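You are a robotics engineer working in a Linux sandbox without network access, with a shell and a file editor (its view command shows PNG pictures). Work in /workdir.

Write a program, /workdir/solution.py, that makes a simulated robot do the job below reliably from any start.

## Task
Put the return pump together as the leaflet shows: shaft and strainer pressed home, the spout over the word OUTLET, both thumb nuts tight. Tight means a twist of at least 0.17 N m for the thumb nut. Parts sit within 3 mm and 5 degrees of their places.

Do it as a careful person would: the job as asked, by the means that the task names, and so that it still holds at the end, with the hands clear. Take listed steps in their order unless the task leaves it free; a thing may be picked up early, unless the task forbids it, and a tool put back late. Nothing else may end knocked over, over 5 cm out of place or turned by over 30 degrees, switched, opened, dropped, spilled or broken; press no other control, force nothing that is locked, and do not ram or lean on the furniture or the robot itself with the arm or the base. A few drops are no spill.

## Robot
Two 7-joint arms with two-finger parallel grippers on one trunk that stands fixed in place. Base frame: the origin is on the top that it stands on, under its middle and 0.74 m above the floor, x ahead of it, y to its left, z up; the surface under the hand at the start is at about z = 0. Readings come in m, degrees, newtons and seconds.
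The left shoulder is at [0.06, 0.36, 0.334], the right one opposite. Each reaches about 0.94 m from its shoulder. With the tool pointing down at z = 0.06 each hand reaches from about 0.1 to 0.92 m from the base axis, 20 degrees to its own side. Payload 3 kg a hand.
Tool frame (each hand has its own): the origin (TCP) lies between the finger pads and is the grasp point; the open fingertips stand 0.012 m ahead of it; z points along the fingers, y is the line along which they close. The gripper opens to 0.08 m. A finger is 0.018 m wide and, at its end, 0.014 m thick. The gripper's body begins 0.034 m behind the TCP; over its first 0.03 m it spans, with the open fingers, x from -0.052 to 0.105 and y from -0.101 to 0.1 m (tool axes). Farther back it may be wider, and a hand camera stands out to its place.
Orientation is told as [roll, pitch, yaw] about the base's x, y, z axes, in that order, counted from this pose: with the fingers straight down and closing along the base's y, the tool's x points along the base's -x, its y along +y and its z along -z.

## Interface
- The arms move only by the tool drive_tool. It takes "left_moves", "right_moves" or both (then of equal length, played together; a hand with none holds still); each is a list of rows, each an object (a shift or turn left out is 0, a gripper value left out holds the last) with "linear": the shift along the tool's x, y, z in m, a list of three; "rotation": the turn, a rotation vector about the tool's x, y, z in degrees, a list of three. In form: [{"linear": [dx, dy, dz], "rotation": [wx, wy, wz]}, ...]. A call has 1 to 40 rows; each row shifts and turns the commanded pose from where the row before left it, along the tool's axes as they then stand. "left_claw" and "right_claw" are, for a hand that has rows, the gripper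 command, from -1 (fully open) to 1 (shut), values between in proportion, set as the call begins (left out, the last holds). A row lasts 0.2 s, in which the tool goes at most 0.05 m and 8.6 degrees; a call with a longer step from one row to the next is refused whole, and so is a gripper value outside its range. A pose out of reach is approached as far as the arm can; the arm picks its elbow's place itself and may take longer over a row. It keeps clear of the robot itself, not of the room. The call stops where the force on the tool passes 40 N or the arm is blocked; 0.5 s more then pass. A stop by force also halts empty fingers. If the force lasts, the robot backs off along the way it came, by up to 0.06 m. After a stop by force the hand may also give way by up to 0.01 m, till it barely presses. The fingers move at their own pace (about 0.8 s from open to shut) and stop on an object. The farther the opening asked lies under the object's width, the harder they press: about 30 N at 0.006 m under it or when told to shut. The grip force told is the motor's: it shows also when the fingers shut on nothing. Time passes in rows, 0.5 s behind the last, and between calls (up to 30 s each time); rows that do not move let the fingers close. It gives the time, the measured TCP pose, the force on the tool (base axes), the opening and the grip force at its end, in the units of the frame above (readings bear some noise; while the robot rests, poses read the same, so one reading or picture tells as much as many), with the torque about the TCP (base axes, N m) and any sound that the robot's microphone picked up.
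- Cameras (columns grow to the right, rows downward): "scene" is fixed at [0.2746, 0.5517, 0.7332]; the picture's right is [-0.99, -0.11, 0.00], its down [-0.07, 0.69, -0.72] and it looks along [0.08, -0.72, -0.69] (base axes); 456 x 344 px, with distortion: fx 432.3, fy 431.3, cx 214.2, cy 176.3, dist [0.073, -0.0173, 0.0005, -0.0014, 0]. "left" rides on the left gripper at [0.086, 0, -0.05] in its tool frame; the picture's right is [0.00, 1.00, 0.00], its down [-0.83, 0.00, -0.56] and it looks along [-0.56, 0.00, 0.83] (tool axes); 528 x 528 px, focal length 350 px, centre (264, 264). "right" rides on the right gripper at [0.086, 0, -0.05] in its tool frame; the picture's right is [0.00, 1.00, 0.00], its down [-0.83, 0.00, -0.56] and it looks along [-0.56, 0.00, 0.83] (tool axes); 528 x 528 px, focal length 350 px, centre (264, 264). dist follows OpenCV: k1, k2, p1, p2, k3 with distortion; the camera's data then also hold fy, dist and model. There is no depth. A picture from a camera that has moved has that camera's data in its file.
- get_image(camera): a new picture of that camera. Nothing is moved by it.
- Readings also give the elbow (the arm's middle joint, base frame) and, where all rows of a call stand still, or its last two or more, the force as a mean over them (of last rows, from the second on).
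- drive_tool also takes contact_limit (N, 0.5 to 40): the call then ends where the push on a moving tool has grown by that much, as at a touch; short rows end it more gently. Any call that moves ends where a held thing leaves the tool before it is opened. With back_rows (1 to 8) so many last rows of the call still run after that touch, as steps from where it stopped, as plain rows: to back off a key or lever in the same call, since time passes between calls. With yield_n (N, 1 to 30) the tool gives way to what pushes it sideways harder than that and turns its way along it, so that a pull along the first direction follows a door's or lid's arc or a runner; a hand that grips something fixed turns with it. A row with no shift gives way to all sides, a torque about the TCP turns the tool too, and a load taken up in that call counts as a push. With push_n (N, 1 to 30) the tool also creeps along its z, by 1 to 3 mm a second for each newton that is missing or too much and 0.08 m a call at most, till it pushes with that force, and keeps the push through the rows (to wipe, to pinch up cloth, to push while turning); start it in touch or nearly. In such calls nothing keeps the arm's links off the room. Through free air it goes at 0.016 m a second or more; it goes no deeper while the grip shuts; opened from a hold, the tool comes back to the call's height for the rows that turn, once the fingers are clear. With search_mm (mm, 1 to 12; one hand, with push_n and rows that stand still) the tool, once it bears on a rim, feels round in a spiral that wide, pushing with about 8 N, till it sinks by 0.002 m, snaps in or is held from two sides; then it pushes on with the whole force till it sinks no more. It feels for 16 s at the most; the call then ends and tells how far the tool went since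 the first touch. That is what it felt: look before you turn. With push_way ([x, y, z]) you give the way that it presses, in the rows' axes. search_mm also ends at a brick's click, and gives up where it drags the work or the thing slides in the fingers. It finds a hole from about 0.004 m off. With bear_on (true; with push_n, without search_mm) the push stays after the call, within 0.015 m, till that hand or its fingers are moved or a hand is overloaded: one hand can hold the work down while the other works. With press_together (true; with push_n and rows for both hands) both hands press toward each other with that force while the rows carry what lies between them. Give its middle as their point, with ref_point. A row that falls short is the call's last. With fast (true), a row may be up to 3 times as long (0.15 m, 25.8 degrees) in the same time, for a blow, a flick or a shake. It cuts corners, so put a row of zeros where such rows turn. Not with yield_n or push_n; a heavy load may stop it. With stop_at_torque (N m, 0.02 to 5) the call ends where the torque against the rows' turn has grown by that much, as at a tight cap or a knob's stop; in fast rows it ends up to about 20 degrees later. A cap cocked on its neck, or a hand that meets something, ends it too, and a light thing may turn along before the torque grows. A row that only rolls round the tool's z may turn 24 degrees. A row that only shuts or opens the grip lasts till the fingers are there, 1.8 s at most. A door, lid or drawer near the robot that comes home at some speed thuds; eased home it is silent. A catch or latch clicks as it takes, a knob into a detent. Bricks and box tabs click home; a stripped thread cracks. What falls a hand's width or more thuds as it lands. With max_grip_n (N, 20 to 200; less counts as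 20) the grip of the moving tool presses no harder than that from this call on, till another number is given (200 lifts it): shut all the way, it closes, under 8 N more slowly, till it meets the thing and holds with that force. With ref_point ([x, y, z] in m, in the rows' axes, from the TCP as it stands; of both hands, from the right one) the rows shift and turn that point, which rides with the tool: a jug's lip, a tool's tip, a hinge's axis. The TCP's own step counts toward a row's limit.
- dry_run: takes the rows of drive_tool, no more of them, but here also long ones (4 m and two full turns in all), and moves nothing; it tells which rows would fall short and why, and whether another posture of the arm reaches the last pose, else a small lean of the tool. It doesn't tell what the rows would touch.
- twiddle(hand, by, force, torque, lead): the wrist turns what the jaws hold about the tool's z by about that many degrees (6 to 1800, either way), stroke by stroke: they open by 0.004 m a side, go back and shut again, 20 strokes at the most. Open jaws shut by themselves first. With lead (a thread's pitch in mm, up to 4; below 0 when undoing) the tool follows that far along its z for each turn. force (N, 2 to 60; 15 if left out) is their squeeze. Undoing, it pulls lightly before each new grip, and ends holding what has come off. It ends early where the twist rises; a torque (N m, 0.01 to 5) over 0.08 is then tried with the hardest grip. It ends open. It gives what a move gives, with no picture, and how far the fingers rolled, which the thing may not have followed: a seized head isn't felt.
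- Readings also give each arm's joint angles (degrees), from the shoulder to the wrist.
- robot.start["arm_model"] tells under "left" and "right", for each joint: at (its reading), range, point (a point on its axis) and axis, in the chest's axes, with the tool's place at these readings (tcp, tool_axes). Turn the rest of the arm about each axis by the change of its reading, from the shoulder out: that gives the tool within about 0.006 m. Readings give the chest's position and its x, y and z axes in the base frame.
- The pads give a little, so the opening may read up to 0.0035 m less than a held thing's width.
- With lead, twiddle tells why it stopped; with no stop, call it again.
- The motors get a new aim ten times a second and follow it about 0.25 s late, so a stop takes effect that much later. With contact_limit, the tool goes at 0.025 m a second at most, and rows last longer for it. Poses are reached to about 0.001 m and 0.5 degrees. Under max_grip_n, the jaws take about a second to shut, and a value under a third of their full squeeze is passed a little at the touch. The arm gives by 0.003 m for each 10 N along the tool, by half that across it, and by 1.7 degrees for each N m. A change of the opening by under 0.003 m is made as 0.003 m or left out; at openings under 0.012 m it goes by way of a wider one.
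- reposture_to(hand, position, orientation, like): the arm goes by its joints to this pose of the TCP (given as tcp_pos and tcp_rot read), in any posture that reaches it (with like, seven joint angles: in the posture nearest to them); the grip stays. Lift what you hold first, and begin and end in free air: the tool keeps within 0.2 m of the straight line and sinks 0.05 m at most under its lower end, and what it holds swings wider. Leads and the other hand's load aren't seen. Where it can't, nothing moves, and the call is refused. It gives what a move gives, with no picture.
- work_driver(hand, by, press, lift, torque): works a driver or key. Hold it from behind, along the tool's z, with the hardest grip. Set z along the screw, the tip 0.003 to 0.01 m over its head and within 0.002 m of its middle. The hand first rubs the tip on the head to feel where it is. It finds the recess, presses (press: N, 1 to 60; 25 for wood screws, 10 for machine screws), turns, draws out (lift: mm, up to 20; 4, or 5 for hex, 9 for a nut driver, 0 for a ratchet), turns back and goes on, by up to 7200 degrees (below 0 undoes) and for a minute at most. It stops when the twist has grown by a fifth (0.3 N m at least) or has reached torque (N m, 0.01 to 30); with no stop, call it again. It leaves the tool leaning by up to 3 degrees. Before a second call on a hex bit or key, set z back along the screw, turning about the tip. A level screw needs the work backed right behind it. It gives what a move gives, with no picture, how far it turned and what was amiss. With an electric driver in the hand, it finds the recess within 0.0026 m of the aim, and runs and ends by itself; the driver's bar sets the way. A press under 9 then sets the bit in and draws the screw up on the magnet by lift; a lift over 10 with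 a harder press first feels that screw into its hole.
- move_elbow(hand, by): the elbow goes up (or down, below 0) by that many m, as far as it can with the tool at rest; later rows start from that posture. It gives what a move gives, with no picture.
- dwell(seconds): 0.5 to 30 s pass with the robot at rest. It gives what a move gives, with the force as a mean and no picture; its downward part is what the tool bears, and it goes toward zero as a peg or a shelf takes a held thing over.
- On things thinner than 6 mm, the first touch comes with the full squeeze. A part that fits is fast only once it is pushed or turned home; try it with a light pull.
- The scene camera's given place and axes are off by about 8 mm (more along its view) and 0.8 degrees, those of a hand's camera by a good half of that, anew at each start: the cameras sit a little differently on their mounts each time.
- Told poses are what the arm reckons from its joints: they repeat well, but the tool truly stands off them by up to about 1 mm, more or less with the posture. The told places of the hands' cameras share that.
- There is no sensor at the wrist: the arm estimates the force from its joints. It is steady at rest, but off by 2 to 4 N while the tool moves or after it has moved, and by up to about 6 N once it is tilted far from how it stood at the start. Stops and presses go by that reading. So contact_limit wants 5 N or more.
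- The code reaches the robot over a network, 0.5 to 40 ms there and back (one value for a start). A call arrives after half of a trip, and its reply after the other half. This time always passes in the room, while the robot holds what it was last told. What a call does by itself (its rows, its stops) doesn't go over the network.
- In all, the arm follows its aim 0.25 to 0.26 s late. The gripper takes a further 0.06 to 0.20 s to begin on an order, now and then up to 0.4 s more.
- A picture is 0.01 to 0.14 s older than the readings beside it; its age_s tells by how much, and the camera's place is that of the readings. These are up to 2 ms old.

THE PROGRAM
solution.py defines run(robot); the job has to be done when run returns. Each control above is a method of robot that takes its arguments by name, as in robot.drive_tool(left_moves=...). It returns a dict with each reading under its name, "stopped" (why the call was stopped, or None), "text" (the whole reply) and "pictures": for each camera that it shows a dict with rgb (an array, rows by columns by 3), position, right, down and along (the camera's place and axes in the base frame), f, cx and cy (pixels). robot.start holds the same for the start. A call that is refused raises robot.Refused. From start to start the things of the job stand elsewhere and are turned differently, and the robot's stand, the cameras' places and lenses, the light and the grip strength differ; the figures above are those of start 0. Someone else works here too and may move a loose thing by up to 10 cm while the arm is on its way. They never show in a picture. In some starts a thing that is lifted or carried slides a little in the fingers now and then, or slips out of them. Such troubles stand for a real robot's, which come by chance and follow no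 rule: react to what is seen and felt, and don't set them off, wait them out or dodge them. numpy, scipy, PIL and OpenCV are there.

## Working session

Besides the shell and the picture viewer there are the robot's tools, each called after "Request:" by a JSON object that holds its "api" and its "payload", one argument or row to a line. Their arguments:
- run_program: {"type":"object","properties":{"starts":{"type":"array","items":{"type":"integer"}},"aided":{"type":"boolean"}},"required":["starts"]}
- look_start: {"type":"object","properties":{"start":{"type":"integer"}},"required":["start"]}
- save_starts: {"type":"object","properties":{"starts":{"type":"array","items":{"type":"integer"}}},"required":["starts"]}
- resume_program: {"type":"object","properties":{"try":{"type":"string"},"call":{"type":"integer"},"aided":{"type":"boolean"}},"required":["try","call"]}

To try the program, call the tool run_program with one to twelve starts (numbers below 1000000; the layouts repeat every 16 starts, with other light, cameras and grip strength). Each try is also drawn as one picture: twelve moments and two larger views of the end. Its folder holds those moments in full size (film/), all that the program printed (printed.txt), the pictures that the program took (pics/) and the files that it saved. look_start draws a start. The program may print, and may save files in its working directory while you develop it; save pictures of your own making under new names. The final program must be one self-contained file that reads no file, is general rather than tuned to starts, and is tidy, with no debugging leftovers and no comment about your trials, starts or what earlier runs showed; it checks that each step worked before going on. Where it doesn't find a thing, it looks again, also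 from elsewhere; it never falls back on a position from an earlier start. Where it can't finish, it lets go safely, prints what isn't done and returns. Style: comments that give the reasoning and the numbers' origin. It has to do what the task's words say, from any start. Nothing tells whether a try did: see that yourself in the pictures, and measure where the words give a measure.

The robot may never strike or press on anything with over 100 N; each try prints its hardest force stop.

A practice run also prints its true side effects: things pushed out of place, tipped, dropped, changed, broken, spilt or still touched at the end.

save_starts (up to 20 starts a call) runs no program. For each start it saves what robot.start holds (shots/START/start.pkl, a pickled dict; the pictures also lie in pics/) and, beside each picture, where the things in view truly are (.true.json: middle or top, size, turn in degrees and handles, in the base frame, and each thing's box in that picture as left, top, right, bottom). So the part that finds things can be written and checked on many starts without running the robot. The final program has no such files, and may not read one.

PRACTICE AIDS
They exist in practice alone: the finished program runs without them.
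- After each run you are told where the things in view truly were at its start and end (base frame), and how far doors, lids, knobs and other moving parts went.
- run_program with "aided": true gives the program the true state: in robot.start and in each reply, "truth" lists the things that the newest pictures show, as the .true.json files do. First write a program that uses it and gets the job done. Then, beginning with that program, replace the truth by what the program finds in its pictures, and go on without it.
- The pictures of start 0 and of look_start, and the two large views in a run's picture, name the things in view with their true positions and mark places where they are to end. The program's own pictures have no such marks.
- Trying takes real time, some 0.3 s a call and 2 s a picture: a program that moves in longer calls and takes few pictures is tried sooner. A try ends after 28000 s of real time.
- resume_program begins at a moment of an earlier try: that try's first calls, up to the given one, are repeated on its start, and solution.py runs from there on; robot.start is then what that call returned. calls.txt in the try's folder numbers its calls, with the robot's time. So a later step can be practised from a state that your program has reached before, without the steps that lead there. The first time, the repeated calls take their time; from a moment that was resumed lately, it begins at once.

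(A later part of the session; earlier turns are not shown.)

```bash
cd /workdir && cat src/c_move.py
```

```text
# ------------------------------------------------------------------ moving without knocking things
OPEN = 0.08  # the gripper's full opening
STILL = {"linear": [0, 0, 0], "rotation": [0, 0, 0]}
NO_LOAD = np.zeros((0, 3))
# The trunk as the hand cameras show it: a round foot, a bracket and a pole that leans back by 7 degrees.
TRUNK = [Convex.around(pose(), [turn(EZ, yaw) @ (radius, 0, z) for yaw in range(0, 360, 45)
                                for radius, z in ((0.049, 0), (0.049, 0.055), (0.04, 0.09))]),
         Convex.box(pose(), (-0.135, -0.026, 0.088), (0.072, 0.026, 0.108)),
         Convex.box(pose((-0.012, 0, 0.1), turn(EY, -7)), (-0.022, -0.022, 0), (0.022, 0.022, 1.0))]
# A wall stands behind the bench, beyond the leaflet.
WALL = Convex(pose(), [-EX], [-0.78])
# Folded out to its own side, an arm leaves the whole work area to the other one.
PARKED = np.array([-95.0, -15, 0, 125, 0, 70, 0])
# A posture in the middle of the work area, with all joints far from their stops.
READY = np.array([35.0, 10, 0, 125, 0, 45, -45])
# Loose parts stand up to 92 mm tall and may have been moved, so free travel stays above them.
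TRAVEL_FLOOR = 0.095
TRAVEL_MARGIN = 0.025
# The robot keeps its own distance from itself: a little in straight moves, more when it changes posture.
OWN_MARGIN, REPOSTURE_MARGIN = 0.01, 0.022
# Pairs of balls of one arm that can meet.
_near, _far = np.meshgrid(np.arange(len(BALLS)), np.arange(len(BALLS)), indexing="ij")
_can_meet = (((BALL_LINK[_near] <= 2) & (BALL_LINK[_far] >= 5) & (BALL_CENTRE[_far, 2] > -0.2))
             | (np.isin(BALL_LINK[_near], (3, 5)) & (BALL_CENTRE[_near, 2] < -0.1) & BALL_IS_HAND[_far]))
SELF_PAIRS = _near[_can_meet], _far[_can_meet]


def other(hand):
    return HANDS[1 - HANDS.index(hand)]


def shortfall(value, wanted):
    """0 from the wanted value on, rising to 1 where nothing is left."""
    return np.clip(1 - value / wanted, 0, None) ** 2


class Mover:
    """Both arms, the obstacles known so far, and the robot's latest readings."""

    def __init__(self, robot):
        self.robot = robot
        self.now = dict(robot.start)
        self.arms = {hand: Arm(hand, robot.start) for hand in HANDS}
        self.obstacles = {}  # name: Convex pieces
        self.load = dict.fromkeys(HANDS, NO_LOAD)  # points of a held part, tool frame
        self.aim = dict.fromkeys(HANDS)  # the commanded pose of each tool, where it is known
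        self.sounds = []
        self.random = np.random.default_rng(0)

    def call(self, control, **arguments):
        try:
            reply = getattr(self.robot, control)(**arguments)
        except self.robot.Refused as refusal:
            raise Trouble(f"{control} was refused: {refusal}") from refusal
        self.now.update(reply)
        self.sounds += re.findall(r"snap|click|pop|crack|thud", str(reply.get("heard", "")))
        return reply

    def tool(self, hand):
        axes = Rotation.from_euler("xyz", self.now[hand + "_tcp_rot"], degrees=True).as_matrix()
        return pose(self.now[hand + "_tcp_pos"], axes @ POINTING_DOWN)

    def joints(self, hand):
        return np.array(self.now[hand + "_joint angles"], float)

    def gap(self, hand):
        return self.now[hand + "_finger_gap"]

    def force(self, hand):
        """The mean force on the tool over the resting rows of the last move."""
        return np.array(self.now[hand + "_mean force"], float)

    # -- clearances

    def pieces(self, skip=()):
        return [piece for name, pieces in self.obstacles.items() if name not in skip for piece in pieces] + [WALL]

    def hand_room(self, tool, opening, skip=()):
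        """Clearance of the gripper's body, and of its fingers, which may come close to the table."""
        rooms = []
        for skin, lift in ((HAND_SKIN, 0.0), (finger_skin(opening), 0.01)):
            points = apply(tool, skin)
            rooms += [points[:, 2].min() + lift] + [p.distance(points).min() for p in self.pieces(skip)]
            rooms += [p.distance(points).min() - 4 * MM for p in TRUNK]
        return min(rooms)

    def arm_room(self, hand, joints, travelling=True, neighbour=None, own_margin=REPOSTURE_MARGIN):
        """Clearance of each posture; at work the gripper itself is left to hand_room."""
        arm = self.arms[hand]
        balls = arm.balls(joints)
        near, far = SELF_PAIRS
        room = (length(balls[:, near] - balls[:, far]) - BALL_RADIUS[near] - BALL_RADIUS[far]).min(1)
        moving = BALL_LINK > 0
        centres, radii, is_hand = balls[:, moving], BALL_RADIUS[moving], BALL_IS_HAND[moving]
        if len(self.load[hand]):
            axes, origins = arm.frames(joints)
            held = origins[:, 7:] + self.load[hand] @ axes[:, 7].transpose(0, 2, 1)
            fixed = BALL_LINK <= 2
            room = np.minimum(room, (length(held[:, :, None] - balls[:, None, fixed])
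                                     - BALL_RADIUS[fixed]).min((1, 2)))
            centres = np.concatenate([centres, held], 1)
            radii, is_hand = np.r_[radii, np.zeros(held.shape[1])], np.r_[is_hand, np.ones(held.shape[1], bool)]
        others = self.arms[other(hand)].balls(self.joints(other(hand)) if neighbour is None else neighbour)[0]
        room = np.minimum(room, (length(centres[:, :, None] - others) - radii[:, None] - BALL_RADIUS).min((1, 2)))
        if not travelling:
            centres, radii = centres[:, ~is_hand], radii[~is_hand]
        for piece in TRUNK:
            room = np.minimum(room, (piece.distance(centres) - radii).min(1))
        room = room - own_margin
        floor = TRAVEL_FLOOR - TRAVEL_MARGIN if travelling else 0.0
        room = np.minimum(room, (centres[..., 2] - floor - radii).min(1))
        for piece in self.pieces():
            room = np.minimum(room, (piece.distance(centres) - radii).min(1))
        return room

    def best_posture(self, hand, tools, start=None):
        """Cost and posture at the first of some poses that the arm is to pass in straight lines."""
        arm, neighbour = self.arms[hand], self.parked(other(hand), tools[-1][:3, 3])
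        joints = arm.postures(tools[-1], step=6.0)
        joints = joints[arm.slack(joints) > 3]
        cost = np.zeros(len(joints))
        for k, tool in enumerate(tools[::-1]):
            if k and len(joints):
                joints = arm.nearby(joints, tool)
                reached = np.nan_to_num(arm.slack(joints), nan=-1) > 3
                joints, cost = joints[reached], cost[reached]
            if not len(joints):
                return np.inf, None
            room = self.arm_room(hand, joints, k == len(tools) - 1, neighbour, OWN_MARGIN)
            # Near a singular posture the arm follows straight lines badly and misjudges forces.
            agility = np.linalg.svd(arm.jacobian(joints) * np.array([1, 1, 1, 0.3, 0.3, 0.3])[:, None])[1][:, -1]
            here = 6 * shortfall(room, 0.04) + 4 * shortfall(arm.slack(joints), 22) + 6 * shortfall(agility, 0.07)
            joints, cost = joints[room > 0.004], np.maximum(cost, here)[room > 0.004]
        if not len(joints):
            return np.inf, None
        # Prefer the elbow up, as the robot itself does, and a short way there.
        start = self.joints(hand) if start is None else start
        cost = cost + (joints[:, 2] / 90) ** 2 + (joints[:, 1] / 120) ** 2 + np.abs(joints - start).max(1) / 300
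        return cost.min(), joints[cost.argmin()]

    # -- travel in joint space

    def path(self, hand, goal):
        """Joint waypoints with clear straight ways between them: a low detour, else two growing trees."""
        arm, start = self.arms[hand], self.joints(hand)
        ends = np.array([start, goal])
        end_room = self.arm_room(hand, ends)

        def clear(a, b):
            way = np.linspace(a, b, int(np.abs(b - a).max() / 2) + 2)
            # The margin builds up gradually from an end that is itself close to something.
            from_ends = np.abs(way[:, None] - ends).max(2)
            wanted = np.minimum(TRAVEL_MARGIN, (end_room - 0.003 + from_ends * 0.0006).min(1))
            return (self.arm_room(hand, way) >= wanted).all()

        if clear(start, goal):
            return [goal]
        detours = start + self.random.uniform(0.1, 0.9, (400, 1)) * (goal - start)
        detours += self.random.normal(size=(400, 7)) * np.linspace(3, 30, 400)[:, None]
        detours = detours[(arm.slack(detours) > 5) & (self.arm_room(hand, detours) > TRAVEL_MARGIN)]
        effort = length(detours[:, None] - ends).sum(1) + 300 * arm.frames(detours)[1][:, 7, 2]
        for detour in detours[effort.argsort()[:80]]:
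            if clear(start, detour) and clear(detour, goal):
                return [detour, goal]
        trees = [[[start]], [[goal]]]  # each branch lists the waypoints from its root
        for attempt in range(1500):
            grown, facing = trees[attempt % 2], trees[1 - attempt % 2]
            aim = self.random.normal(ends[attempt % 2] * 0.5 + ends.mean(0) * 0.5, 25 + attempt / 10)
            aim = np.clip(aim, arm.low + 8, arm.high - 8)
            branch = min(grown, key=lambda b: length(b[-1] - aim))
            point = branch[-1] + (aim - branch[-1]) * min(1, self.random.uniform(15, 70) / length(aim - branch[-1]))
            if not clear(branch[-1], point):
                continue
            grown.append(branch + [point])
            partner = min(facing, key=lambda b: length(b[-1] - point))
            if clear(point, partner[-1]):
                way = grown[-1] + partner[::-1]
                way = way[::-1] if attempt % 2 else way
                short, k = [], 0
                while k < len(way) - 1:
                    k = next(j for j in range(len(way) - 1, k, -1) if j == k + 1 or clear(way[k], way[j]))
                    short.append(way[k])
                return short
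        raise Trouble(f"no clear way for the {hand} arm")

    def travel(self, hand, goal):
        """Go to a posture, in legs so short that the robot takes each by the direct way that was checked."""
        for corner in self.path(hand, goal):
            start = self.joints(hand)
            if np.abs(corner - start).max() > 1:
                for joints in np.linspace(start, corner, int(np.abs(corner - start).max() / 50) + 2)[1:]:
                    self.leg(hand, joints)

    def leg(self, hand, joints, halve=2):
        """Rows carry a part gently, but only reposture_to also sets the elbow; each stands in for the other."""
        arm = self.arms[hand]
        tools = [arm.tool(q) for q in np.linspace(self.joints(hand), joints, 5)[1:]]
        if len(self.load[hand]) and self.in_reach(hand, *tools):
            self.glide(hand, *tools, step=0.02)
            if np.abs(self.joints(hand) - joints).max() < 12:
                return
        angles = Rotation.from_matrix(tools[-1][:3, :3] @ POINTING_DOWN).as_euler("xyz", degrees=True)
        try:
            reply = self.call("reposture_to", hand=hand, position=tools[-1][:3, 3].tolist(),
                              orientation=angles.tolist(), like=joints.tolist())
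        except Trouble:
            if halve and np.abs(self.joints(hand) - joints).max() > 15:
                self.leg(hand, (self.joints(hand) + joints) / 2, halve - 1)
                return self.leg(hand, joints, halve - 1)
            reply = self.glide(hand, tools[-1])
        self.aim[hand] = None if reply["stopped"] else tools[-1]
        if reply["stopped"] or np.abs(self.joints(hand) - joints).max() > 35:
            raise Trouble(f"the {hand} arm did not arrive: {reply['stopped']}")

    def parked(self, hand, point):
        """The posture in which this arm is least in the way of work at a point: turned right away from it."""
        if len(self.load[hand]):
            return self.joints(hand)  # with a part in its hand it stays where it is
        way = (point - self.arms[hand].shoulder)[:2] * (1, self.arms[hand].sign[0])
        if length(way) > 0.33:
            return PARKED
        return np.r_[np.clip(heading(way) - 180, -150, -80), PARKED[1:]]

    def make_way(self, hand, point):
        """Park the other arm, so that this one can work at a point."""
        goal = self.parked(other(hand), point)
        if np.abs(self.joints(other(hand)) - goal).max() > 20:
            self.travel(other(hand), goal)

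    def go(self, hand, way):
        """Bring a hand to the first of some poses, in a posture from which it can pass through the others."""
        self.make_way(hand, way[-1][:3, 3])
        joints = self.best_posture(hand, way)[1]
        if joints is None:
            raise Trouble(f"the {hand} arm has no posture for that")
        self.travel(hand, joints)

    # -- straight moves

    def commanded(self, hand):
        """Rows count from the commanded pose, which friction and contact keep a little off the true one."""
        return self.tool(hand) if self.aim[hand] is None else self.aim[hand]

    def rows(self, hand, targets, step):
        rows, here = [], self.commanded(hand)
        for target in targets:
            way, twist = target[:3, 3] - here[:3, 3], rotvec(here[:3, :3].T @ target[:3, :3])
            count = int(max(length(way) / step, length(twist) / 8) - 0.01) + 1
            rows += [{"linear": (between(here, target, k / count)[:3, :3].T @ way / count).tolist(),
                      "rotation": (twist / count).tolist()} for k in range(count)]
            here = target
        return rows

    def drive(self, hand, rows, opening=None, **options):
        if opening is not None:
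            options[hand + "_claw"] = float(np.clip(1 - 2 * opening / OPEN, -1, 1))
        reply = self.call("drive_tool", **{hand + "_moves": rows}, **options)
        if reply["stopped"] or "push_n" in options or "out of reach" in reply["text"]:
            self.aim[hand] = None
        elif self.aim[hand] is not None:
            for row in rows:
                self.aim[hand] = self.aim[hand] @ pose(row["linear"], from_rotvec(row["rotation"]))
        return reply

    def line(self, hand, *targets, step=0.025, rest=0, **options):
        """Go through some poses in straight lines, unless something stops the hand."""
        self.aim[hand] = self.commanded(hand)
        rows = self.rows(hand, targets, step) + [STILL] * rest
        for first in range(0, len(rows), 40):
            reply = self.drive(hand, rows[first:first + 40], **options)
            if self.aim[hand] is None:
                break
        return reply

    def glide(self, hand, *targets, **options):
        """A straight move that is to meet nothing."""
        reply = self.line(hand, *targets, **options)
        if reply["stopped"] or length((self.tool(hand) - targets[-1])[:3, 3]) > 6 * MM:
            raise Trouble(f"the {hand} hand did not arrive: {reply['stopped'] or 'out of reach'}")
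        return reply

    def in_reach(self, hand, *targets):
        rows = self.rows(hand, targets, 0.04)
        return len(rows) <= 40 and "fall short" not in self.call("dry_run", **{hand + "_moves": rows})["text"]

    def fingers(self, hand, opening, **options):
        return self.drive(hand, [STILL], opening, **options)
```

```bash
cd /workdir && cat src/d_shapes.py src/e_view.py
```

```text
# ------------------------------------------------------------------ shapes, for finding things by their outlines
# A tone weighs log red, green and blue so that a material stands out from what is around it.
# Only differences across an edge are used, so the light and a camera's colour cast drop out.
WHITE, BLACK, BLUE, ORANGE, WOOD, PAPER = range(6)
TONES = np.array([[1.2, 1.2, 1.2], [-0.7, -0.7, -0.7], [-1.6, 0, 1.6], [2.2, -2.2, 0], [3.5, 0, -3.5],
                  [4.5, 1, -3.5]], np.float32)
NO_TONE = -1
SHADED = -2  # an upright white face, which may look just like the bench


def circle(radius, z, spacing):
    """Points and tangents of a circle about the z axis."""
    count = max(16, int(2 * np.pi * radius / spacing))
    axes = turn(EZ, np.arange(count) * 360 / count)
    return axes[:, :, 0] * radius + EZ * z, axes[:, :, 1]


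def segment(a, b, spacing):
    """Points and tangents of a straight edge, short of its corners."""
    count = max(2, int(length(b - a) / spacing))
    return np.linspace(a, b, count + 2)[1:-1], np.tile(unit(b - a), (count, 1))


def slab(eye, rays, low, high):
    """Where rays enter and leave the space between two parallel planes."""
    rays = np.where(np.abs(rays) < 1e-12, 1e-12, rays)
    a, b = (low - eye) / rays, (high - eye) / rays
    return np.minimum(a, b), np.maximum(a, b)


class Cylinder:
    """A cylinder about the z axis of its frame; sizes in mm."""

    def __init__(self, tone, diameter, bottom, top, at=(0, 0, 0), axes=np.eye(3)):
        self.tone, self.frame = tone, pose(np.array(at) * MM, axes)
        self.radius, self.bottom, self.top = diameter * MM / 2, bottom * MM, top * MM
        self.corners = np.vstack([circle(self.radius, z, 1)[0] for z in (self.bottom, self.top)])

    def edges(self, eye, spacing):
        lines = [circle(self.radius, z, spacing) for z in (self.bottom, self.top)]
        if length(eye[:2]) > self.radius:
            for side in (1, -1):
                grazed = heading(eye) + side * np.degrees(np.arccos(self.radius / length(eye[:2])))
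                foot = turn(EZ, grazed) @ EX * self.radius
                lines.append(segment(foot + EZ * self.bottom, foot + EZ * self.top, spacing))
        return lines

    def hit(self, eye, rays):
        a, b = (rays[:, :2] ** 2).sum(1) + 1e-18, rays[:, :2] @ eye[:2]
        square = b * b - a * (eye[:2] @ eye[:2] - self.radius ** 2)
        root = np.sqrt(np.maximum(square, 0))
        enter, leave = slab(eye[2], rays[:, 2], self.bottom, self.top)
        enter, leave = np.maximum(enter, (-b - root) / a), np.minimum(leave, (-b + root) / a)
        return np.where((square > 0) & (enter < leave), enter, np.inf)


class Block:
    """A box; sizes in mm."""

    def __init__(self, tone, size, bottom, top, at=(0, 0, 0), axes=np.eye(3)):
        self.tone, self.frame = tone, pose(np.array(at) * MM, axes)
        self.low = np.array([-size[0] / 2, -size[1] / 2, bottom]) * MM
        self.high = np.array([size[0] / 2, size[1] / 2, top]) * MM
        self.corners = np.array(list(itertools.product(*zip(self.low, self.high))))

    def edges(self, eye, spacing):
        return [segment(a, b, spacing) for a, b in itertools.combinations(self.corners, 2) if (a != b).sum() == 1]

    def hit(self, eye, rays):
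        enter, leave = slab(eye, rays, self.low, self.high)
        return np.where(enter.max(1) < leave.min(1), enter.max(1), np.inf)


class Torus:
    """A ring of round section about the z axis; sizes in mm."""

    def __init__(self, tone, diameter, thickness, z=0):
        self.tone, self.frame = tone, pose((0, 0, z * MM))
        self.radius, self.tube = diameter * MM / 2, thickness * MM / 2
        self.corners = np.vstack([circle(self.radius + self.tube, z, 1)[0] for z in (-self.tube, self.tube)])

    def edges(self, eye, spacing):
        core, tangents = circle(self.radius, 0, spacing)
        sideways = unit(np.cross(tangents, core - eye)) * self.tube
        return [(core + sideways, tangents), (core - sideways, tangents)]

    def hit(self, eye, rays):
        core = circle(self.radius, 0, self.tube / 2)[0] - eye
        along = rays @ core.T
        return np.where((core ** 2).sum(1) - along ** 2 < self.tube ** 2, along, np.inf).min(1)


class Shape:
    """Solids, and marks: the rims of holes and steps, which show within one material."""

    def __init__(self, *solids, marks=(), screens=(), ends=()):
        self.solids, self.marks, self.screens = list(solids), list(marks), list(screens)
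        self.on_its_side = Shape(*solids, *ends) if ends else self
        self.corners = np.vstack([apply(solid.frame, solid.corners) for solid in solids])
        self.middle = (self.corners.min(0) + self.corners.max(0)) / 2

    def among(self, screen, where):
        """The same shape, partly hidden by another one that has this pose in its frame."""
        return Shape(*self.solids, marks=self.marks, screens=joined((screen, where)).solids)

    def first_hit(self, eye, points):
        """Distance and tone of what the eye sees towards each point."""
        rays, solids = unit(points - eye), self.solids + self.screens
        hits = np.array([solid.hit(apply(inverse(solid.frame), eye), rays @ solid.frame[:3, :3]) for solid in solids])
        tones = np.array([solid.tone for solid in solids])[hits.argmin(0)]
        return hits.min(0), np.where(np.isfinite(hits.min(0)), tones, NO_TONE)

    def outline(self, eye, spacing):
        """Visible edge points, the direction out of the material at each, and that material's tone."""
        points, tangents, tones = [], [], []
        for solid in self.solids:
            for line, along in solid.edges(apply(inverse(solid.frame), eye), spacing):
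                points.append(apply(solid.frame, line))
                tangents.append(along @ solid.frame[:3, :3].T)
                tones.append(np.full(len(line), solid.tone))
        for diameter, centre in self.marks:
            line, along = circle(diameter * MM / 2, 0, spacing)
            points.append(line + np.array(centre) * MM)
            tangents.append(along)
            tones.append(np.full(len(line), NO_TONE))
        points, tones = np.vstack(points), np.concatenate(tones)
        outward = unit(np.cross(np.vstack(tangents), points - eye))
        # Look just past each edge on both sides: it shows where its own material ends there.
        distance = length(points - eye)
        far_a, tone_a = self.first_hit(eye, points + 0.15 * MM * outward)
        far_b, tone_b = self.first_hit(eye, points - 0.15 * MM * outward)
        in_front = np.maximum(far_a, far_b) > distance - 1.0 * MM
        shows = (tones == NO_TONE) | ((tone_a != tone_b) & ((tone_a == tones) | (tone_b == tones)))
        outward = np.where((tone_a == tones)[:, None], -outward, outward)
        keep = in_front & shows
        return points[keep], outward[keep], np.maximum(tones[keep], NO_TONE)


def joined(*placed):
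    """One shape out of (shape, pose) pairs; marks need the poses to be upright."""
    solids, marks = [], []
    for shape, where in placed:
        for solid in shape.solids:
            solids.append(copy.copy(solid))
            solids[-1].frame = where @ solid.frame
        marks += [(diameter, apply(where, np.array(centre) * MM) / MM) for diameter, centre in shape.marks]
    return Shape(*solids, marks=marks)


# ------------------------------------------------------------------ pictures
# Where a hand's camera is meant to sit; its axes are the picture's right, down and the line of sight.
CAMERA_ON_TOOL = pose((0.086, 0, -0.05), turn(EY, -34.3) @ turn(EZ, 90))


def viewpoint(target, distance, azimuth, elevation):
    """The tool pose whose camera looks at a target, towards that azimuth and that far below level."""
    along, right = turn(EZ, azimuth) @ turn(EY, elevation) @ EX, turn(EZ, azimuth) @ EY
    eye = pose(np.asarray(target) - distance * along, np.c_[right, np.cross(along, right), along])
    return eye @ inverse(CAMERA_ON_TOOL)


class Mount:
    """How far a hand's camera truly sits off its told place; all its pictures share this."""

    def __init__(self):
        self.error = np.eye(4)
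        self.known = False


class View:
    """A hand camera's picture, with what is known to be in the way."""

    def __init__(self, picture, mount, tool, opening, limbs):
        left, _, right = np.linalg.svd(np.c_[picture["right"], picture["down"], picture["along"]])
        self.told, self.mount, self.tool = pose(picture["position"], left @ right), mount, tool
        self.focal, self.centre = picture["f"], np.array([picture["cx"], picture["cy"]]) - 0.5
        self.rgb = cv2.GaussianBlur(np.asarray(picture["rgb"], np.float32), (0, 0), 0.6)
        self.log = np.log(self.rgb + 6)  # the offset keeps the grain of dark areas from counting
        self.size = self.rgb.shape[0]
        self.fingers = [apply(tool, points) for points in np.split(finger_skin(opening), 2)]
        self.limbs = limbs

    def coarse(self, factor):
        """The same picture with larger pixels, in which a rough guess of a big thing already matches."""
        small = copy.copy(self)
        small.size = self.size // factor
        whole = self.rgb[:small.size * factor, :small.size * factor]
        small.rgb = cv2.resize(whole, (small.size, small.size), interpolation=cv2.INTER_AREA)
        small.log = np.log(small.rgb + 6)
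        small.focal, small.centre = self.focal / factor, (self.centre + 0.5) / factor - 0.5
        return small

    @property
    def eye(self):
        return self.told @ self.mount.error

    def project(self, points):
        local = apply(inverse(self.eye), points)
        return local[..., :2] / np.maximum(local[..., 2:], 0.01) * self.focal + self.centre

    def pixel_size(self, point):
        return max(apply(inverse(self.eye), point)[2], 0.01) / self.focal

    def onto_level(self, pixels, z):
        """Where the rays through some pixels meet a level plane."""
        flat = (np.asarray(pixels, float) - self.centre) / self.focal
        rays = np.concatenate([flat, np.ones_like(flat[..., :1])], -1) @ self.eye[:3, :3].T
        return self.eye[:3, 3] + rays * (z - self.eye[2, 3]) / np.minimum(rays[..., 2:], -0.05)

    def sample(self, image, pixels):
        """Values of an image between its pixels."""
        flat = np.asarray(pixels, np.float32).reshape(-1, 1, 2)
        values = [cv2.remap(image, flat[k:k + 30000], None, cv2.INTER_LINEAR, borderMode=cv2.BORDER_REPLICATE)
                  for k in range(0, len(flat), 30000)]
        return np.concatenate(values or [[]]).reshape(pixels.shape[:-1] + image.shape[2:])

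    def free(self, blockers=(), within=np.inf):
        """1 where no finger hides the picture, nor an arm or other blocker nearer than a distance."""
        mask = np.zeros((self.size, self.size), np.float32)
        mask[2:-2, 2:-2] = 1
        for points in self.fingers + [p for p in self.limbs + list(blockers)
                                      if length(p - self.eye[:3, 3]).min() < within]:
            ahead = points[apply(inverse(self.eye), points)[:, 2] > 0.02]
            if len(ahead) > 2:
                cv2.fillConvexPoly(mask, cv2.convexHull(self.project(ahead).round().astype(np.int32)), 0)
        return cv2.erode(mask, np.ones((3, 3)), iterations=int(self.focal * (0.007 if self.mount.known else 0.014)))

    def outline(self, shape, where, spacing):
        """A shape's edges here: points in space, pixels, outward normals in the picture, and tones."""
        spacing = spacing * self.pixel_size(apply(where, shape.middle))
        shape = shape.on_its_side if abs(where[2, 2]) < 0.5 else shape
        points, outward, tones = shape.outline(apply(inverse(where), self.eye[:3, 3]), spacing)
        points, outward = apply(where, points), outward @ where[:3, :3].T
        pixels = self.project(points)
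        along = self.project(points + MM * np.cross(outward, unit(points - self.eye[:3, 3]))) - pixels
        normals = unit(along[:, ::-1] * (1, -1))
        normals *= np.sign((normals * (self.project(points + MM * outward) - pixels)).sum(1))[:, None]
        return points, pixels, normals, tones

    def contrast(self, pixels, normals, tones, inside=1.3, outside=2.0):
        """From -1 to 1: how plainly each material ends at these pixels."""
        step = self.sample(self.log, pixels - inside * normals) - self.sample(self.log, pixels + outside * normals)
        return np.clip((step * TONES[tones]).sum(-1), -1, 1)

    def edges_near(self, pixels, normals, tones, reach):
        """The offset along each normal to the likeliest edge, and how much to trust it."""
        offsets = np.arange(-reach - 2, reach + 2.1, 0.5)
        line = pixels[:, None] + offsets[:, None] * normals[:, None]
        along = normals[:, None, ::-1] * (1, -1)
        colour = sum(self.sample(self.rgb, line + k * along) for k in (-1.2, 0, 1.2)) / 3
        slope = length(colour[:, 2:] - colour[:, :-2])
        before, peak, after = slope[:, 2:-4], slope[:, 3:-3], slope[:, 4:-2]
        step = np.log((colour[:, :-8] + 6) / (colour[:, 8:] + 6))
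        agrees = np.clip((step * TONES[tones][:, None]).sum(-1), 0, 1)
        # White parts have shaded sides that may be darker than the background; marks go either way.
        agrees = np.maximum(agrees, np.where(tones == WHITE, 0.25, 0)[:, None])
        agrees[tones == NO_TONE] = 0.7
        trust = ((peak >= before) & (peak > after)) * agrees * peak ** 2 / (peak ** 2 + 9 ** 2)
        offsets = offsets[4:-4]
        rows, best = np.arange(len(pixels)), (trust * np.exp(-0.7 * (offsets / reach) ** 2)).argmax(1)
        before, peak, after = before[rows, best], peak[rows, best], after[rows, best]
        fraction = np.clip((after - before) / np.maximum(2 * (2 * peak - before - after), 1e-6), -0.5, 0.5)
        return offsets[best] + 0.5 * fraction, trust[rows, best]


def fit(shape, where, views, spread, blockers=(), reaches=(6, 4, 3, 2, 2), axes=np.eye(3), mount=None, masks=None):
    """Move a shape until its outline lies on the edges in some pictures.

    spread: how far it may be off, as three shifts (m) and three turns (degrees) along the given axes.
    mount: a camera mount whose error is found along with it.
    Returns the pose and the share of its visible outline that has an edge under it.
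    """
    # The mounts are told to be off by about 5 mm and half a degree.
    spread = np.r_[spread, np.array([0.005] * 3 + [0.5] * 3) * (mount is not None)]
    spread = np.maximum(spread, 1e-7) * np.tile([1, 1, 1] + [np.pi / 180] * 3, 2)
    middle = apply(where, shape.middle)
    masks = masks or [view.free(blockers, length(middle - view.eye[:3, 3])) for view in views]
    moved, support = np.zeros(12), 0.0
    for reach in reaches:
        slopes, offsets, trusts = [], [], []
        middle = apply(where, shape.middle)
        for view, mask in zip(views, masks):
            points, pixels, normals, tones = view.outline(shape, where, 3.0)
            seen = view.sample(mask, pixels) > 0.99
            if seen.sum() < 12:
                continue
            points, pixels, normals, tones = points[seen], pixels[seen], normals[seen], tones[seen]
            offset, trust = view.edges_near(pixels, normals, tones, reach)
            # How far each edge moves in the picture as the shape, or the camera, shifts and turns.
            local = apply(inverse(view.eye), points)
            pull = np.c_[normals, -(normals * local[:, :2]).sum(1) / local[:, 2]] * view.focal / local[:, 2:]
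            world = pull @ view.eye[:3, :3].T
            camera = -np.c_[pull, np.cross(local, pull)] * (view.mount is mount)
            slopes.append(np.c_[world @ axes, np.cross(points - middle, world) @ axes, camera])
            offsets.append(offset)
            trusts.append(trust)
        if not slopes:
            return where, 0.0
        slopes, offsets, trusts = np.vstack(slopes) * spread, np.concatenate(offsets), np.concatenate(trusts)
        step = np.zeros(12)
        for tolerance in np.geomspace(reach, max(0.6, reach / 4), 6):
            # Neighbouring edge points share their errors, so each counts as good to 2 px only.
            weights = trusts / (1 + ((offsets - slopes @ step) / tolerance) ** 2) ** 2 / 2 ** 2
            step = np.linalg.solve((slopes.T * weights) @ slopes + np.eye(12), slopes.T @ (weights * offsets) - moved)
        support = np.mean((trusts > 0.12) & (np.abs(offsets - slopes @ step) < 1.2))
        moved += step
        step = step * spread
        about = pose(middle + axes @ step[:3], from_rotvec(np.degrees(axes @ step[3:6])))
        where = about @ pose(-middle) @ where
        if mount is not None:
            mount.error = mount.error @ pose(step[6:9], from_rotvec(np.degrees(step[9:])))
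    return where, support


def match(shape, where, views, masks, shifts):
    """How well a shape's outline is borne out at each of some shifts, and how much of it is in view."""
    total, count = np.zeros(len(shifts)), np.zeros(len(shifts))
    for view, mask in zip(views, masks):
        if not view.sample(mask, view.project(apply(where, shape.corners[::3]) + shifts[::7, None])).any():
            continue
        points, _, normals, tones = view.outline(shape, where, 4.0)
        toned = tones != NO_TONE
        if toned.any():
            pixels = view.project(points[toned] + shifts[:, None])
            seen = view.sample(mask, pixels)
            total += (seen * view.contrast(pixels, normals[toned], tones[toned])).mean(1)
            count += seen.mean(1)
    return total / np.maximum(count, 0.8), count


def grid(low, high, step):
    """Level points between two corners, as rows by columns by 3."""
    x, y = np.meshgrid(*[np.arange(a, b + step / 2, step) for a, b in zip(low, high)], indexing="ij")
    return np.dstack([x, y, 0 * x])


def best_match(shape, guesses, views, masks, reach, step):
    """The best of some poses, each tried at all level shifts up to a reach."""
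    reach = np.broadcast_to(reach, 2)
    shifts = grid(-reach, reach, step).reshape(-1, 3)
    scores = np.array([match(shape, where, views, masks, shifts)[0] for where in guesses])
    guess, shift = np.unravel_index(scores.argmax(), scores.shape)
    return shifted(guesses[guess], shifts[shift])


def spots(views, masks, low, high, tone, height, thickness, extent):
    """Places, best first, where all pictures show a patch of this tone and size at this height."""
    cell = 3 * MM
    points = grid(low, high, cell) + EZ * height
    total, count = np.zeros((2,) + points.shape[:2], np.float32)
    for view, mask in zip(views, masks):
        pixels = view.project(points)
        seen = view.sample(mask, pixels)
        if (seen > 0).sum() < 100:
            continue
        # Colours count relative to the bench, which fills most of any picture; white and black have no hue.
        colour = view.sample(view.log, pixels)
        colour = cv2.blur(colour - np.median(colour[seen > 0], 0), (max(1, int(thickness / 4 / cell)),) * 2)
        shade = colour @ TONES[tone] - 4 * np.ptp(colour, axis=2) * (tone in (WHITE, BLACK)) - (tone == ORANGE)
        # What is much thicker than the patch is background.
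        shade = cv2.morphologyEx(np.maximum(shade, 0), cv2.MORPH_TOPHAT, np.ones((2 * int(thickness / cell) + 3,) * 2))
        total, count = total + seen * np.minimum(shade, 1.5), count + seen
    size = 2 * int(extent / 2 / cell) + 1
    disc = cv2.getStructuringElement(cv2.MORPH_ELLIPSE, (size, size)).astype(np.float32)
    score = cv2.GaussianBlur(cv2.filter2D(total / (count + 1), -1, disc / disc.sum()), (0, 0), size / 8)
    peaks = (score >= cv2.dilate(score, disc.astype(np.uint8))) & (score > max(0.2 * score.max(), 0.01))
    return points[peaks][np.argsort(-score[peaks])][:, :2]
```

```bash
cd /workdir && cat src/f_parts.py src/g_plan.py
```

```text
# ------------------------------------------------------------------ the things of the job
# Sizes are in mm, measured in close pictures from several sides. A part's z axis points up once it
# is fitted, and its origin is the middle of its lower end. The word OUTLET is on the body's -y side.
DECK, COLLAR_TOP, STUD_TOP, STUD_X = 83.5, 90.0, 101.5, 46.0
BODY = Shape(Block(WOOD, (175.5, 123.2), 0, 10.4), Block(BLACK, (107.2, 77.1), 10.4, DECK),
             Block(BLACK, (114.4, 77.1), 10.4, 80.3), Block(BLACK, (107.2, 82.5), 10.4, 80.3),
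             Cylinder(BLACK, 47.1, 80, COLLAR_TOP),
             *[Cylinder(WHITE, 5.9, 80, STUD_TOP, (side * STUD_X, 0, 0)) for side in (1, -1)],
             marks=[(47.1, (0, 0, COLLAR_TOP)), (41.2, (0, 0, COLLAR_TOP)), (27, (0, 0, DECK))])
# The board that the shaft stands on, in a socket, and the ring lies on, across two rails.
HOLDER = Shape(Block(WOOD, (169.4, 79.4), 0, 9.9), Cylinder(WOOD, 20, 9, 28.5, (-57.7, 0, 0)),
               *[Block(WOOD, (75, 5), 9, 18.9, (35, side * 15, 0)) for side in (1, -1)])
SHAFT_ON_HOLDER, RING_ON_HOLDER = pose((-0.0577, 0, 0.0099)), pose((0.035, 0, 0.0189))
# The leaflet is an A3 sheet that leans back on a prop; its front is on the -y side.
LEAFLET = Shape(Block(PAPER, (420, 1), 0, 298, (0, -96, 0), turn(EX, -27.5)))
LEAFLET_CORNERS = np.array([(x, y, z) for x in (-0.21, 0.21) for y, z in ((-0.097, 0), (0.045, 0.267), (0.1, 0))])

SHAFT = Shape(Cylinder(WHITE, 6, 0, 82))
SHAFT_END = Shape(Cylinder(WHITE, 6, 81.5, 82))  # lit from above, a standing shaft is bright only here
IMPELLER = Shape(Cylinder(BLACK, 25.2, 0, 43.6), Cylinder(WHITE, 37.6, 43.6, 46), Cylinder(WHITE, 38, 60.6, 62),
                 Cylinder(WHITE, 12.5, 46, 65), marks=[(22, (0, 0, 62)), (6.7, (0, 0, 65))])
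RING = Shape(Torus(ORANGE, 52.2, 4.25, 2.1))
COVER = Shape(Cylinder(BLUE, 57.5, 0, 22), Cylinder(BLUE, 55, 20, 23.3), Cylinder(BLUE, 28.8, 20, 40),
              Cylinder(BLUE, 26.6, 20, 41.7), Block(BLUE, (113.5, 19.7), 0.2, 4.7),
              Cylinder(BLUE, 18, 20, 60.8, (0, 0, 10.8), turn(EX, 90)),
              marks=[(7.3, (STUD_X, 0, 4.7)), (7.3, (-STUD_X, 0, 4.7)), (21.7, (0, 0, 41.7))])
NUT = Shape(Cylinder(WHITE, 14, 0, 24), Cylinder(WHITE, 25.6, 23.2, 34.1), Cylinder(WHITE, 20, 25, 36.3),
            ends=[Cylinder(SHADED, 14, -0.05, 0), Cylinder(BLACK, 7.1, -0.1, 0),
                  Cylinder(SHADED, 25.6, 23.15, 23.2), Cylinder(SHADED, 20, 36.3, 36.35)])
STRAINER = Shape(Cylinder(BLACK, 35.5, 0, 43.4))


def hull(shape, where):
    return [Convex.around(where @ solid.frame, solid.corners) for solid in shape.solids]


class Thing:
    """Something to be found on the bench.

    patch: the tone that gives it away, where on its axis that is, and how thick and long it looks (mm).
    rests: the ways it can rest, each as its axis's angle from the vertical and the level under it (mm).
    """

    def __init__(self, name, shape, patch, rests=((0, 0),), is_round=False):
        self.name, self.shape, self.rests, self.is_round = name, shape, rests, is_round
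        self.tone, (self.patch_at, self.thickness, self.extent) = patch[0], np.array(patch[1:]) * MM
        self.where = self.last_seen = None

    @property
    def middle(self):
        return apply(self.where, self.shape.middle)

    @property
    def corners(self):
        return apply(self.where, self.shape.corners)

    def resting(self, xy, yaw, lean=0, level=0):
        """Its pose with the patch over a point and its axis leaning towards a yaw."""
        axes = turn(EZ, yaw) @ turn(EY, lean)
        return pose(np.r_[xy - axes[:2, 2] * self.patch_at, level * MM - (self.shape.corners @ axes[2]).min()], axes)


class Part(Thing):
    """A part of the pump.

    grip: how far up its axis the fingers take it, and how wide it is there (mm).
    levels: the height of its lower end where it first meets the pump, is plainly in, is let go, and ends (mm).
    """

    def __init__(self, name, shape, patch, rests, grip, levels, x=0.0):
        super().__init__(name, shape, patch, rests, is_round=shape is not COVER)
        self.grip_at, self.width = np.array(grip) * MM
        self.meets, self.entered, self.released, self.seated = np.array(levels) * MM
        self.x, self.hull = x * MM, Convex.around(pose(), shape.corners)
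        self.snaps = shape in (SHAFT, STRAINER)
        self.placed = False

    def seat(self, level):
        """Its pose in the body's frame, with its lower end at a level."""
        return pose((self.x, 0, level))


def pump_parts():
    """The parts in the leaflet's order. A nut lies level on its head's rim, or sags onto its shank."""
    nut = NUT, (WHITE, 24, 26, 30), ((90, 0), (77, 0), (180, 0), (0, 0)), (30, 25), (STUD_TOP, 100.3, 99, 92.9)
    return [Part("shaft", SHAFT, (WHITE, 41, 6, 82), ((90, 0), (90, 10)), (78, 6), (43.5, 39, 29.5, 29.5)),
            Part("impeller", IMPELLER, (WHITE, 58, 38, 38), ((0, 0), (82, 0)), (62, 38), (111.5, 106, 43.5, 43.5)),
            Part("seal ring", RING, (ORANGE, 2, 5, 57), ((0, 19), (0, 0)), (2.1, 4.5), (113, 113, 113, 83.9)),
            Part("cover", COVER, (BLUE, 20, 58, 58), ((0, 0),), (38, 28.8), (STUD_TOP, 91, 88, 88)),
            Part("first thumb nut", *nut, x=-STUD_X), Part("second thumb nut", *nut, x=STUD_X),
            Part("strainer", STRAINER, (BLACK, 21.7, 36, 40), ((90, 0), (0, 0)), (32, 35.5), (129.7, 125, 111.5, 111.5))]


def end_for_end(shape, where):
    """The pose of a plain cylinder that looks the same, with its ends exchanged."""
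    return where @ pose(2 * shape.middle, turn(EX, 180))


def slots_last(where, views):
    """The strainer's pose with the smooth sleeve at its origin and the slotted half beyond."""
    poses, stripes = (where, end_for_end(STRAINER, where)), np.zeros(2)
    for view, (k, candidate) in itertools.product(views, enumerate(poses)):
        eye = apply(inverse(candidate), view.eye[:3, 3]) - STRAINER.middle
        arc = turn(EZ, heading(eye) + np.arange(-40, 41, 5)) @ EX * STRAINER.solids[0].radius
        pixels = view.project(apply(candidate, arc[:, None] + np.arange(32, 39)[:, None] * EZ * MM))
        if view.sample(view.free(), pixels).min() > 0:
            shade = view.sample(view.log, pixels).mean((1, 2))
            stripes[k] += np.abs(np.diff(shade, 2)).mean() * length(eye[:2]) / length(eye) ** 3
    return poses[stripes.argmax()]


def level_axes(where):
    """Upright axes whose x points the way that a pose leans."""
    return turn(EZ, heading(where[:3, 2] if abs(where[2, 2]) < 0.9 else where[:3, 0]))


def clearest(views, masks, point, count):
    """The nearest of the views that show a point, and their masks."""
    shown = [(view, mask) for view, mask in zip(views, masks) if view.sample(mask, view.project(point[None])) > 0]
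    shown.sort(key=lambda pair: length(pair[0].eye[:3, 3] - point))
    return [view for view, _ in shown[:count]], [mask for _, mask in shown[:count]]


def rated_fit(shape, where, views, spread, blockers=(), axes=np.eye(3)):
    """Fit a shape from a good guess; gives its pose and how plainly it shows there, up to 1."""
    reach = np.clip(max(spread[:3]) / max(view.pixel_size(where[:3, 3]) for view in views), 4, 12)
    where, support = fit(shape, where, views, spread, blockers, (reach, reach * 0.7, 4, 3, 2), axes)
    masks = [view.free(blockers, length(where[:3, 3] - view.eye[:3, 3])) for view in views]
    contrast, shown = match(shape, where, views, masks, np.zeros((1, 3)))
    return where, np.sqrt(max(contrast[0], 0) * support * min(1, shown[0] / 0.6))


def settle(thing, where, views, blockers, slack=4 * MM):
    """The same for a thing at rest, which keeps its height and can only turn in some ways."""
    lying = abs(where[2, 2]) < 0.9
    spread = [slack, slack, 1 * MM, 0, 3 * lying, 8 if lying or not thing.is_round else 0]
    return rated_fit(thing.shape, where, views, spread, blockers, level_axes(where))


def search(thing, views, low, high, blockers, taken=()):
    """The poses within a rectangle at which a thing shows in some views, the plainest first."""
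    masks = [view.free(blockers) for view in views]
    found, places = [], {}
    for lean, level in thing.rests:
        sample = thing.resting(np.zeros(2), 0, lean, level)
        height = round(apply(sample, EZ * thing.patch_at)[2], 2)
        if height not in places:
            places[height] = spots(views, masks, low, high, thing.tone, height, thing.thickness, thing.extent)
        for xy in [xy for xy in places[height] if all(length(xy - place[:2]) > 0.018 for place in taken)][:6]:
            point = np.r_[xy, height]
            near, _ = clearest(views, masks, point, 3)
            if not near:
                continue
            # Guesses are tried on pixels so large that the thing only just shows.
            pixel = max(1.4 * MM, min(thing.thickness / 4, thing.extent / 22))
            small = [view.coarse(int(np.clip(pixel / view.pixel_size(point) + 0.3, 1, 8))) for view in near]
            radius = length(apply(sample, thing.shape.corners)[:, :2]).max()
            turns = 1 if thing.is_round and lean % 180 == 0 else int(2 * np.pi * radius / (4 * pixel))
            guesses = [thing.resting(xy, yaw, lean, level) for yaw in np.arange(turns) * 360 / turns]
            small_masks = [view.free(blockers, length(point - view.eye[:3, 3])) for view in small]
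            where = best_match(thing.shape, guesses, small, small_masks, thing.extent / 4, 1.2 * pixel)
            found.append(settle(thing, where, near, blockers, 3 * pixel))
    return sorted(found, key=lambda pair: -pair[1])


# ------------------------------------------------------------------ choosing a hand and a grip
STAND_OFF = 0.06  # from this far before a grip, the hand's camera has the part in the middle of its picture
TIPS = np.array([[0.009, 0, 0.012], [-0.009, 0, 0.012]])  # the corners of the fingertips
# Costs of a plan: up to EASY no joint, obstacle or lean is near its limit; beyond HOPELESS it is not tried.
EASY, HOPELESS = 6.0, 16.0


def grip(height, tilt=0.0, spin=0.0):
    """A tool pose in a part's frame: the TCP on its axis, the fingers leaning about their closing line."""
    return pose(EZ * height, turn(EZ, spin) @ POINTING_DOWN @ turn(EY, tilt))


def spun(where, step=30):
    """A round part's pose in all its turns."""
    return [where @ pose(axes=turn(EZ, spin)) for spin in range(0, 360, step)]


def grips(part, where):
    """The grips that centre a part at rest between the pads."""
    lying = abs(where[2, 2]) < 0.9
    choices = [grip(part.grip_at, tilt, spin) for tilt in range(-180, 180, 15)
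               for spin in range(0, 360, 180 if lying else 30)]
    floor = MM if lying else apply(where, EZ * part.grip_at)[2] - 0.012
    if part.shape is RING:
        # Squeezed from outside the ring gives way, so it is pinched by its wall, near the fingertips.
        # Leaning outwards, the inner finger also clears the holder's rails.
        choices = [pose(held[:3, 1] * side * RING.solids[0].radius) @ held @ pose(axes=turn(EX, side * roll))
                   @ pose((0, 0, -0.008 - roll / 15 * MM)) for held in choices for side in (1, -1) for roll in (0, 15)]
        floor = max(floor + 0.007, MM)
    return [plan for held in choices if angle_between((where @ held)[:3, 2], -EZ) < (62 if lying else 47)
            for plan in with_either_hand(part, where, where @ held, floor, part.width)]


def rough_grips(part, where):
    """Grips from any side, which serve to get a small part out of a corner; it may twist as they close."""
    if abs(where[2, 2]) > 0.9 or part.shape.middle[2] > 0.025:
        return []
    found = []
    for spin in range(0, 360, 15):
        axes = level_axes(where) @ turn(EZ, spin) @ POINTING_DOWN
        spans = apply(where, part.shape.corners) @ axes
        middle = axes @ (spans.min(0) + spans.max(0)) / 2
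        # Beyond these leans the camera, or the gripper's back, meets the bench.
        for tilt, floor, aside in itertools.product((-50, -25, 0, 25, 50), (MM, middle[2] - 5 * MM), (0, 0.01, -0.01)):
            cost = 1 + 3 * abs(np.sin(np.radians(2 * spin))) + (floor > MM) + 200 * abs(aside)
            found += with_either_hand(part, where, pose(middle + axes[:, 1] * aside, axes @ turn(EY, tilt)), floor,
                                      np.ptp(spans[:, 1]) + 2 * abs(aside), cost)
    return found


def with_either_hand(part, where, tool, floor, width, cost=0.0):
    """Plans that begin with this grip, raised until the fingertips clear a floor."""
    held = inverse(where) @ shifted(tool, EZ * max(0, floor - apply(tool, TIPS)[:, 2].min()))
    if part.hull.distance(apply(held, HAND_SKIN)).min() < 4 * MM:
        return []
    return [Plan(cost + lean_cost(tool, abs(where[2, 2]) < 0.9), hand, held, width) for hand in HANDS]


def lean_cost(tool, lying):
    """A part that lies has to be turned upright, so leaning by 45 degrees at both ends is normal for it."""
    return (angle_between(tool[:3, 2], -EZ) / (60 if lying else 45)) ** 2


def lifted(tool, part, held, level):
    """The tool pose raised until the part in it, and the fingers, are at least at this level."""
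    lowest = min(apply(tool @ inverse(held), part.shape.corners)[:, 2].min(), tool[2, 3] - 0.02)
    return shifted(tool, EZ * max(0.0, level - lowest))


class Plan:
    """One hand takes a part where it has a certain width, and brings it to a target pose."""

    def __init__(self, cost, hand=None, held=None, width=0.0):
        self.cost, self.hand, self.width = cost, hand, width
        self.target, self.is_relay = None, False
        self.held = held  # the tool's pose in the part's frame
        # Wide enough for some millimetres of error; inside the ring there is less room.
        self.opening = min(OPEN, width + (0.012 if width < 0.005 else 0.018))


class Planner(Mover):
    def __init__(self, robot):
        super().__init__(robot)
        self.setbacks = []  # (hand, tool pose) of grips and seats that did not work out
        self.costs = {}  # of the ways weighed for the present choice

    def way_to_grip(self, tool):
        """Free air, stand-off and grip."""
        stand_off = tool @ pose((0, 0, -STAND_OFF))
        return [shifted(stand_off, EZ * max(0.03, TRAVEL_FLOOR + 0.05 - stand_off[2, 3])), stand_off, tool]

    def way_to_target(self, part, held, target):
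        """Free air and target."""
        tool = target @ held
        level = max([TRAVEL_FLOOR] + [piece.top + 0.028 for piece in self.pieces([part.name])
                                      if piece.distance(target[:3, 3] * (1, 1, 0) + EZ * (piece.top - MM)) < 0.05])
        return [lifted(tool, part, held, level), tool]

    def way_cost(self, hand, part, way, opening):
        key = hand, len(way), opening, (way[-1].round(3) + 0.0).tobytes()
        if key not in self.costs:
            room = min(self.hand_room(tool, opening, [part.name]) for tool in way[-2:] + [shifted(way[-1], EZ * 0.04)])
            misses = [apart(tool, way[-1]) for who, tool in self.setbacks if who == hand]
            self.costs[key] = np.inf if room < 1.5 * MM else (
                self.best_posture(hand, way, start=READY)[0] + 2 * shortfall(room, 0.012)
                + 2 * sum(distance < 0.03 and angle < 25 for distance, angle in misses))
        return self.costs[key]

    def plan_target(self, part, taken, targets, best):
        """A better plan than the best so far, with this grip and one of some target poses, or else that one."""
        for target in targets:
            tool = target @ taken.held
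            cost = taken.cost + lean_cost(tool, abs(taken.held[2, 2]) < 0.8)
            if cost + 0.4 < best.cost and angle_between(tool[:3, 2], -EZ) < 65:
                way = self.way_to_target(part, taken.held, target)
                cost += self.way_cost(taken.hand, part, way, taken.width + 0.008)
                if cost < best.cost:
                    best = copy.copy(taken)
                    best.cost, best.target = cost, target
        return best

    def plan(self, part, where, options, targets, worst):
        """The cheapest of some grips with one of some target poses, if one costs less than the worst."""
        best = Plan(worst)
        for taken in sorted(map(copy.copy, options), key=lambda plan: plan.cost):
            downward = any(angle_between((target @ taken.held)[:3, 2], -EZ) < 65 for target in targets)
            if downward and taken.cost + 1.0 < best.cost:
                taken.cost += self.way_cost(taken.hand, part, self.way_to_grip(where @ taken.held), taken.opening)
                best = self.plan_target(part, taken, targets, best)
        return best if best.hand else None

    def free_places(self, part, near, count):
        """Places on the bench, well inside its edges and reach, with room all round; the nearest first."""
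        points = grid((0.2, -0.33), (0.44, 0.33), 0.03).reshape(-1, 3) + EZ * 0.009
        room = np.min([piece.distance(points) for piece in self.pieces([part.name]) + TRUNK], 0)
        cost = length(points - near) + 3 * np.clip(0.11 - room, 0, None)
        places = []
        for point in points[room > 0.05][cost[room > 0.05].argsort()]:
            if all(length(point[:2] - place) > 0.1 for place in places):
                places.append(point[:2])
        return places[:count]

    def choose(self, part, seat):
        """Straight to its seat if that goes well; else first to where the part can be taken better."""
        self.costs, seats = {}, spun(seat) if part.is_round else [seat]
        options = grips(part, part.where)
        best = self.plan(part, part.where, options, seats, HOPELESS)
        if best and best.cost < EASY:
            return best
        # Setting a part down needs no precision, so an awkward grip counts for less there.
        worst = best.cost - 2.5 if best else HOPELESS
        options += rough_grips(part, part.where)
        for place in self.free_places(part, part.middle, 3):
            for yaw in range(0, 360, 45):
                rest = part.resting(place, yaw, part.rests[0][0])
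                onward = self.plan(part, rest, grips(part, rest), seats, min(worst, EASY))
                relay = onward and self.plan(part, part.where, options, [rest], min(HOPELESS, (worst - onward.cost) * 3))
                if relay:
                    best, worst, relay.is_relay = relay, onward.cost + relay.cost / 3, True
            if worst < EASY - 1:
                break
        return best
```

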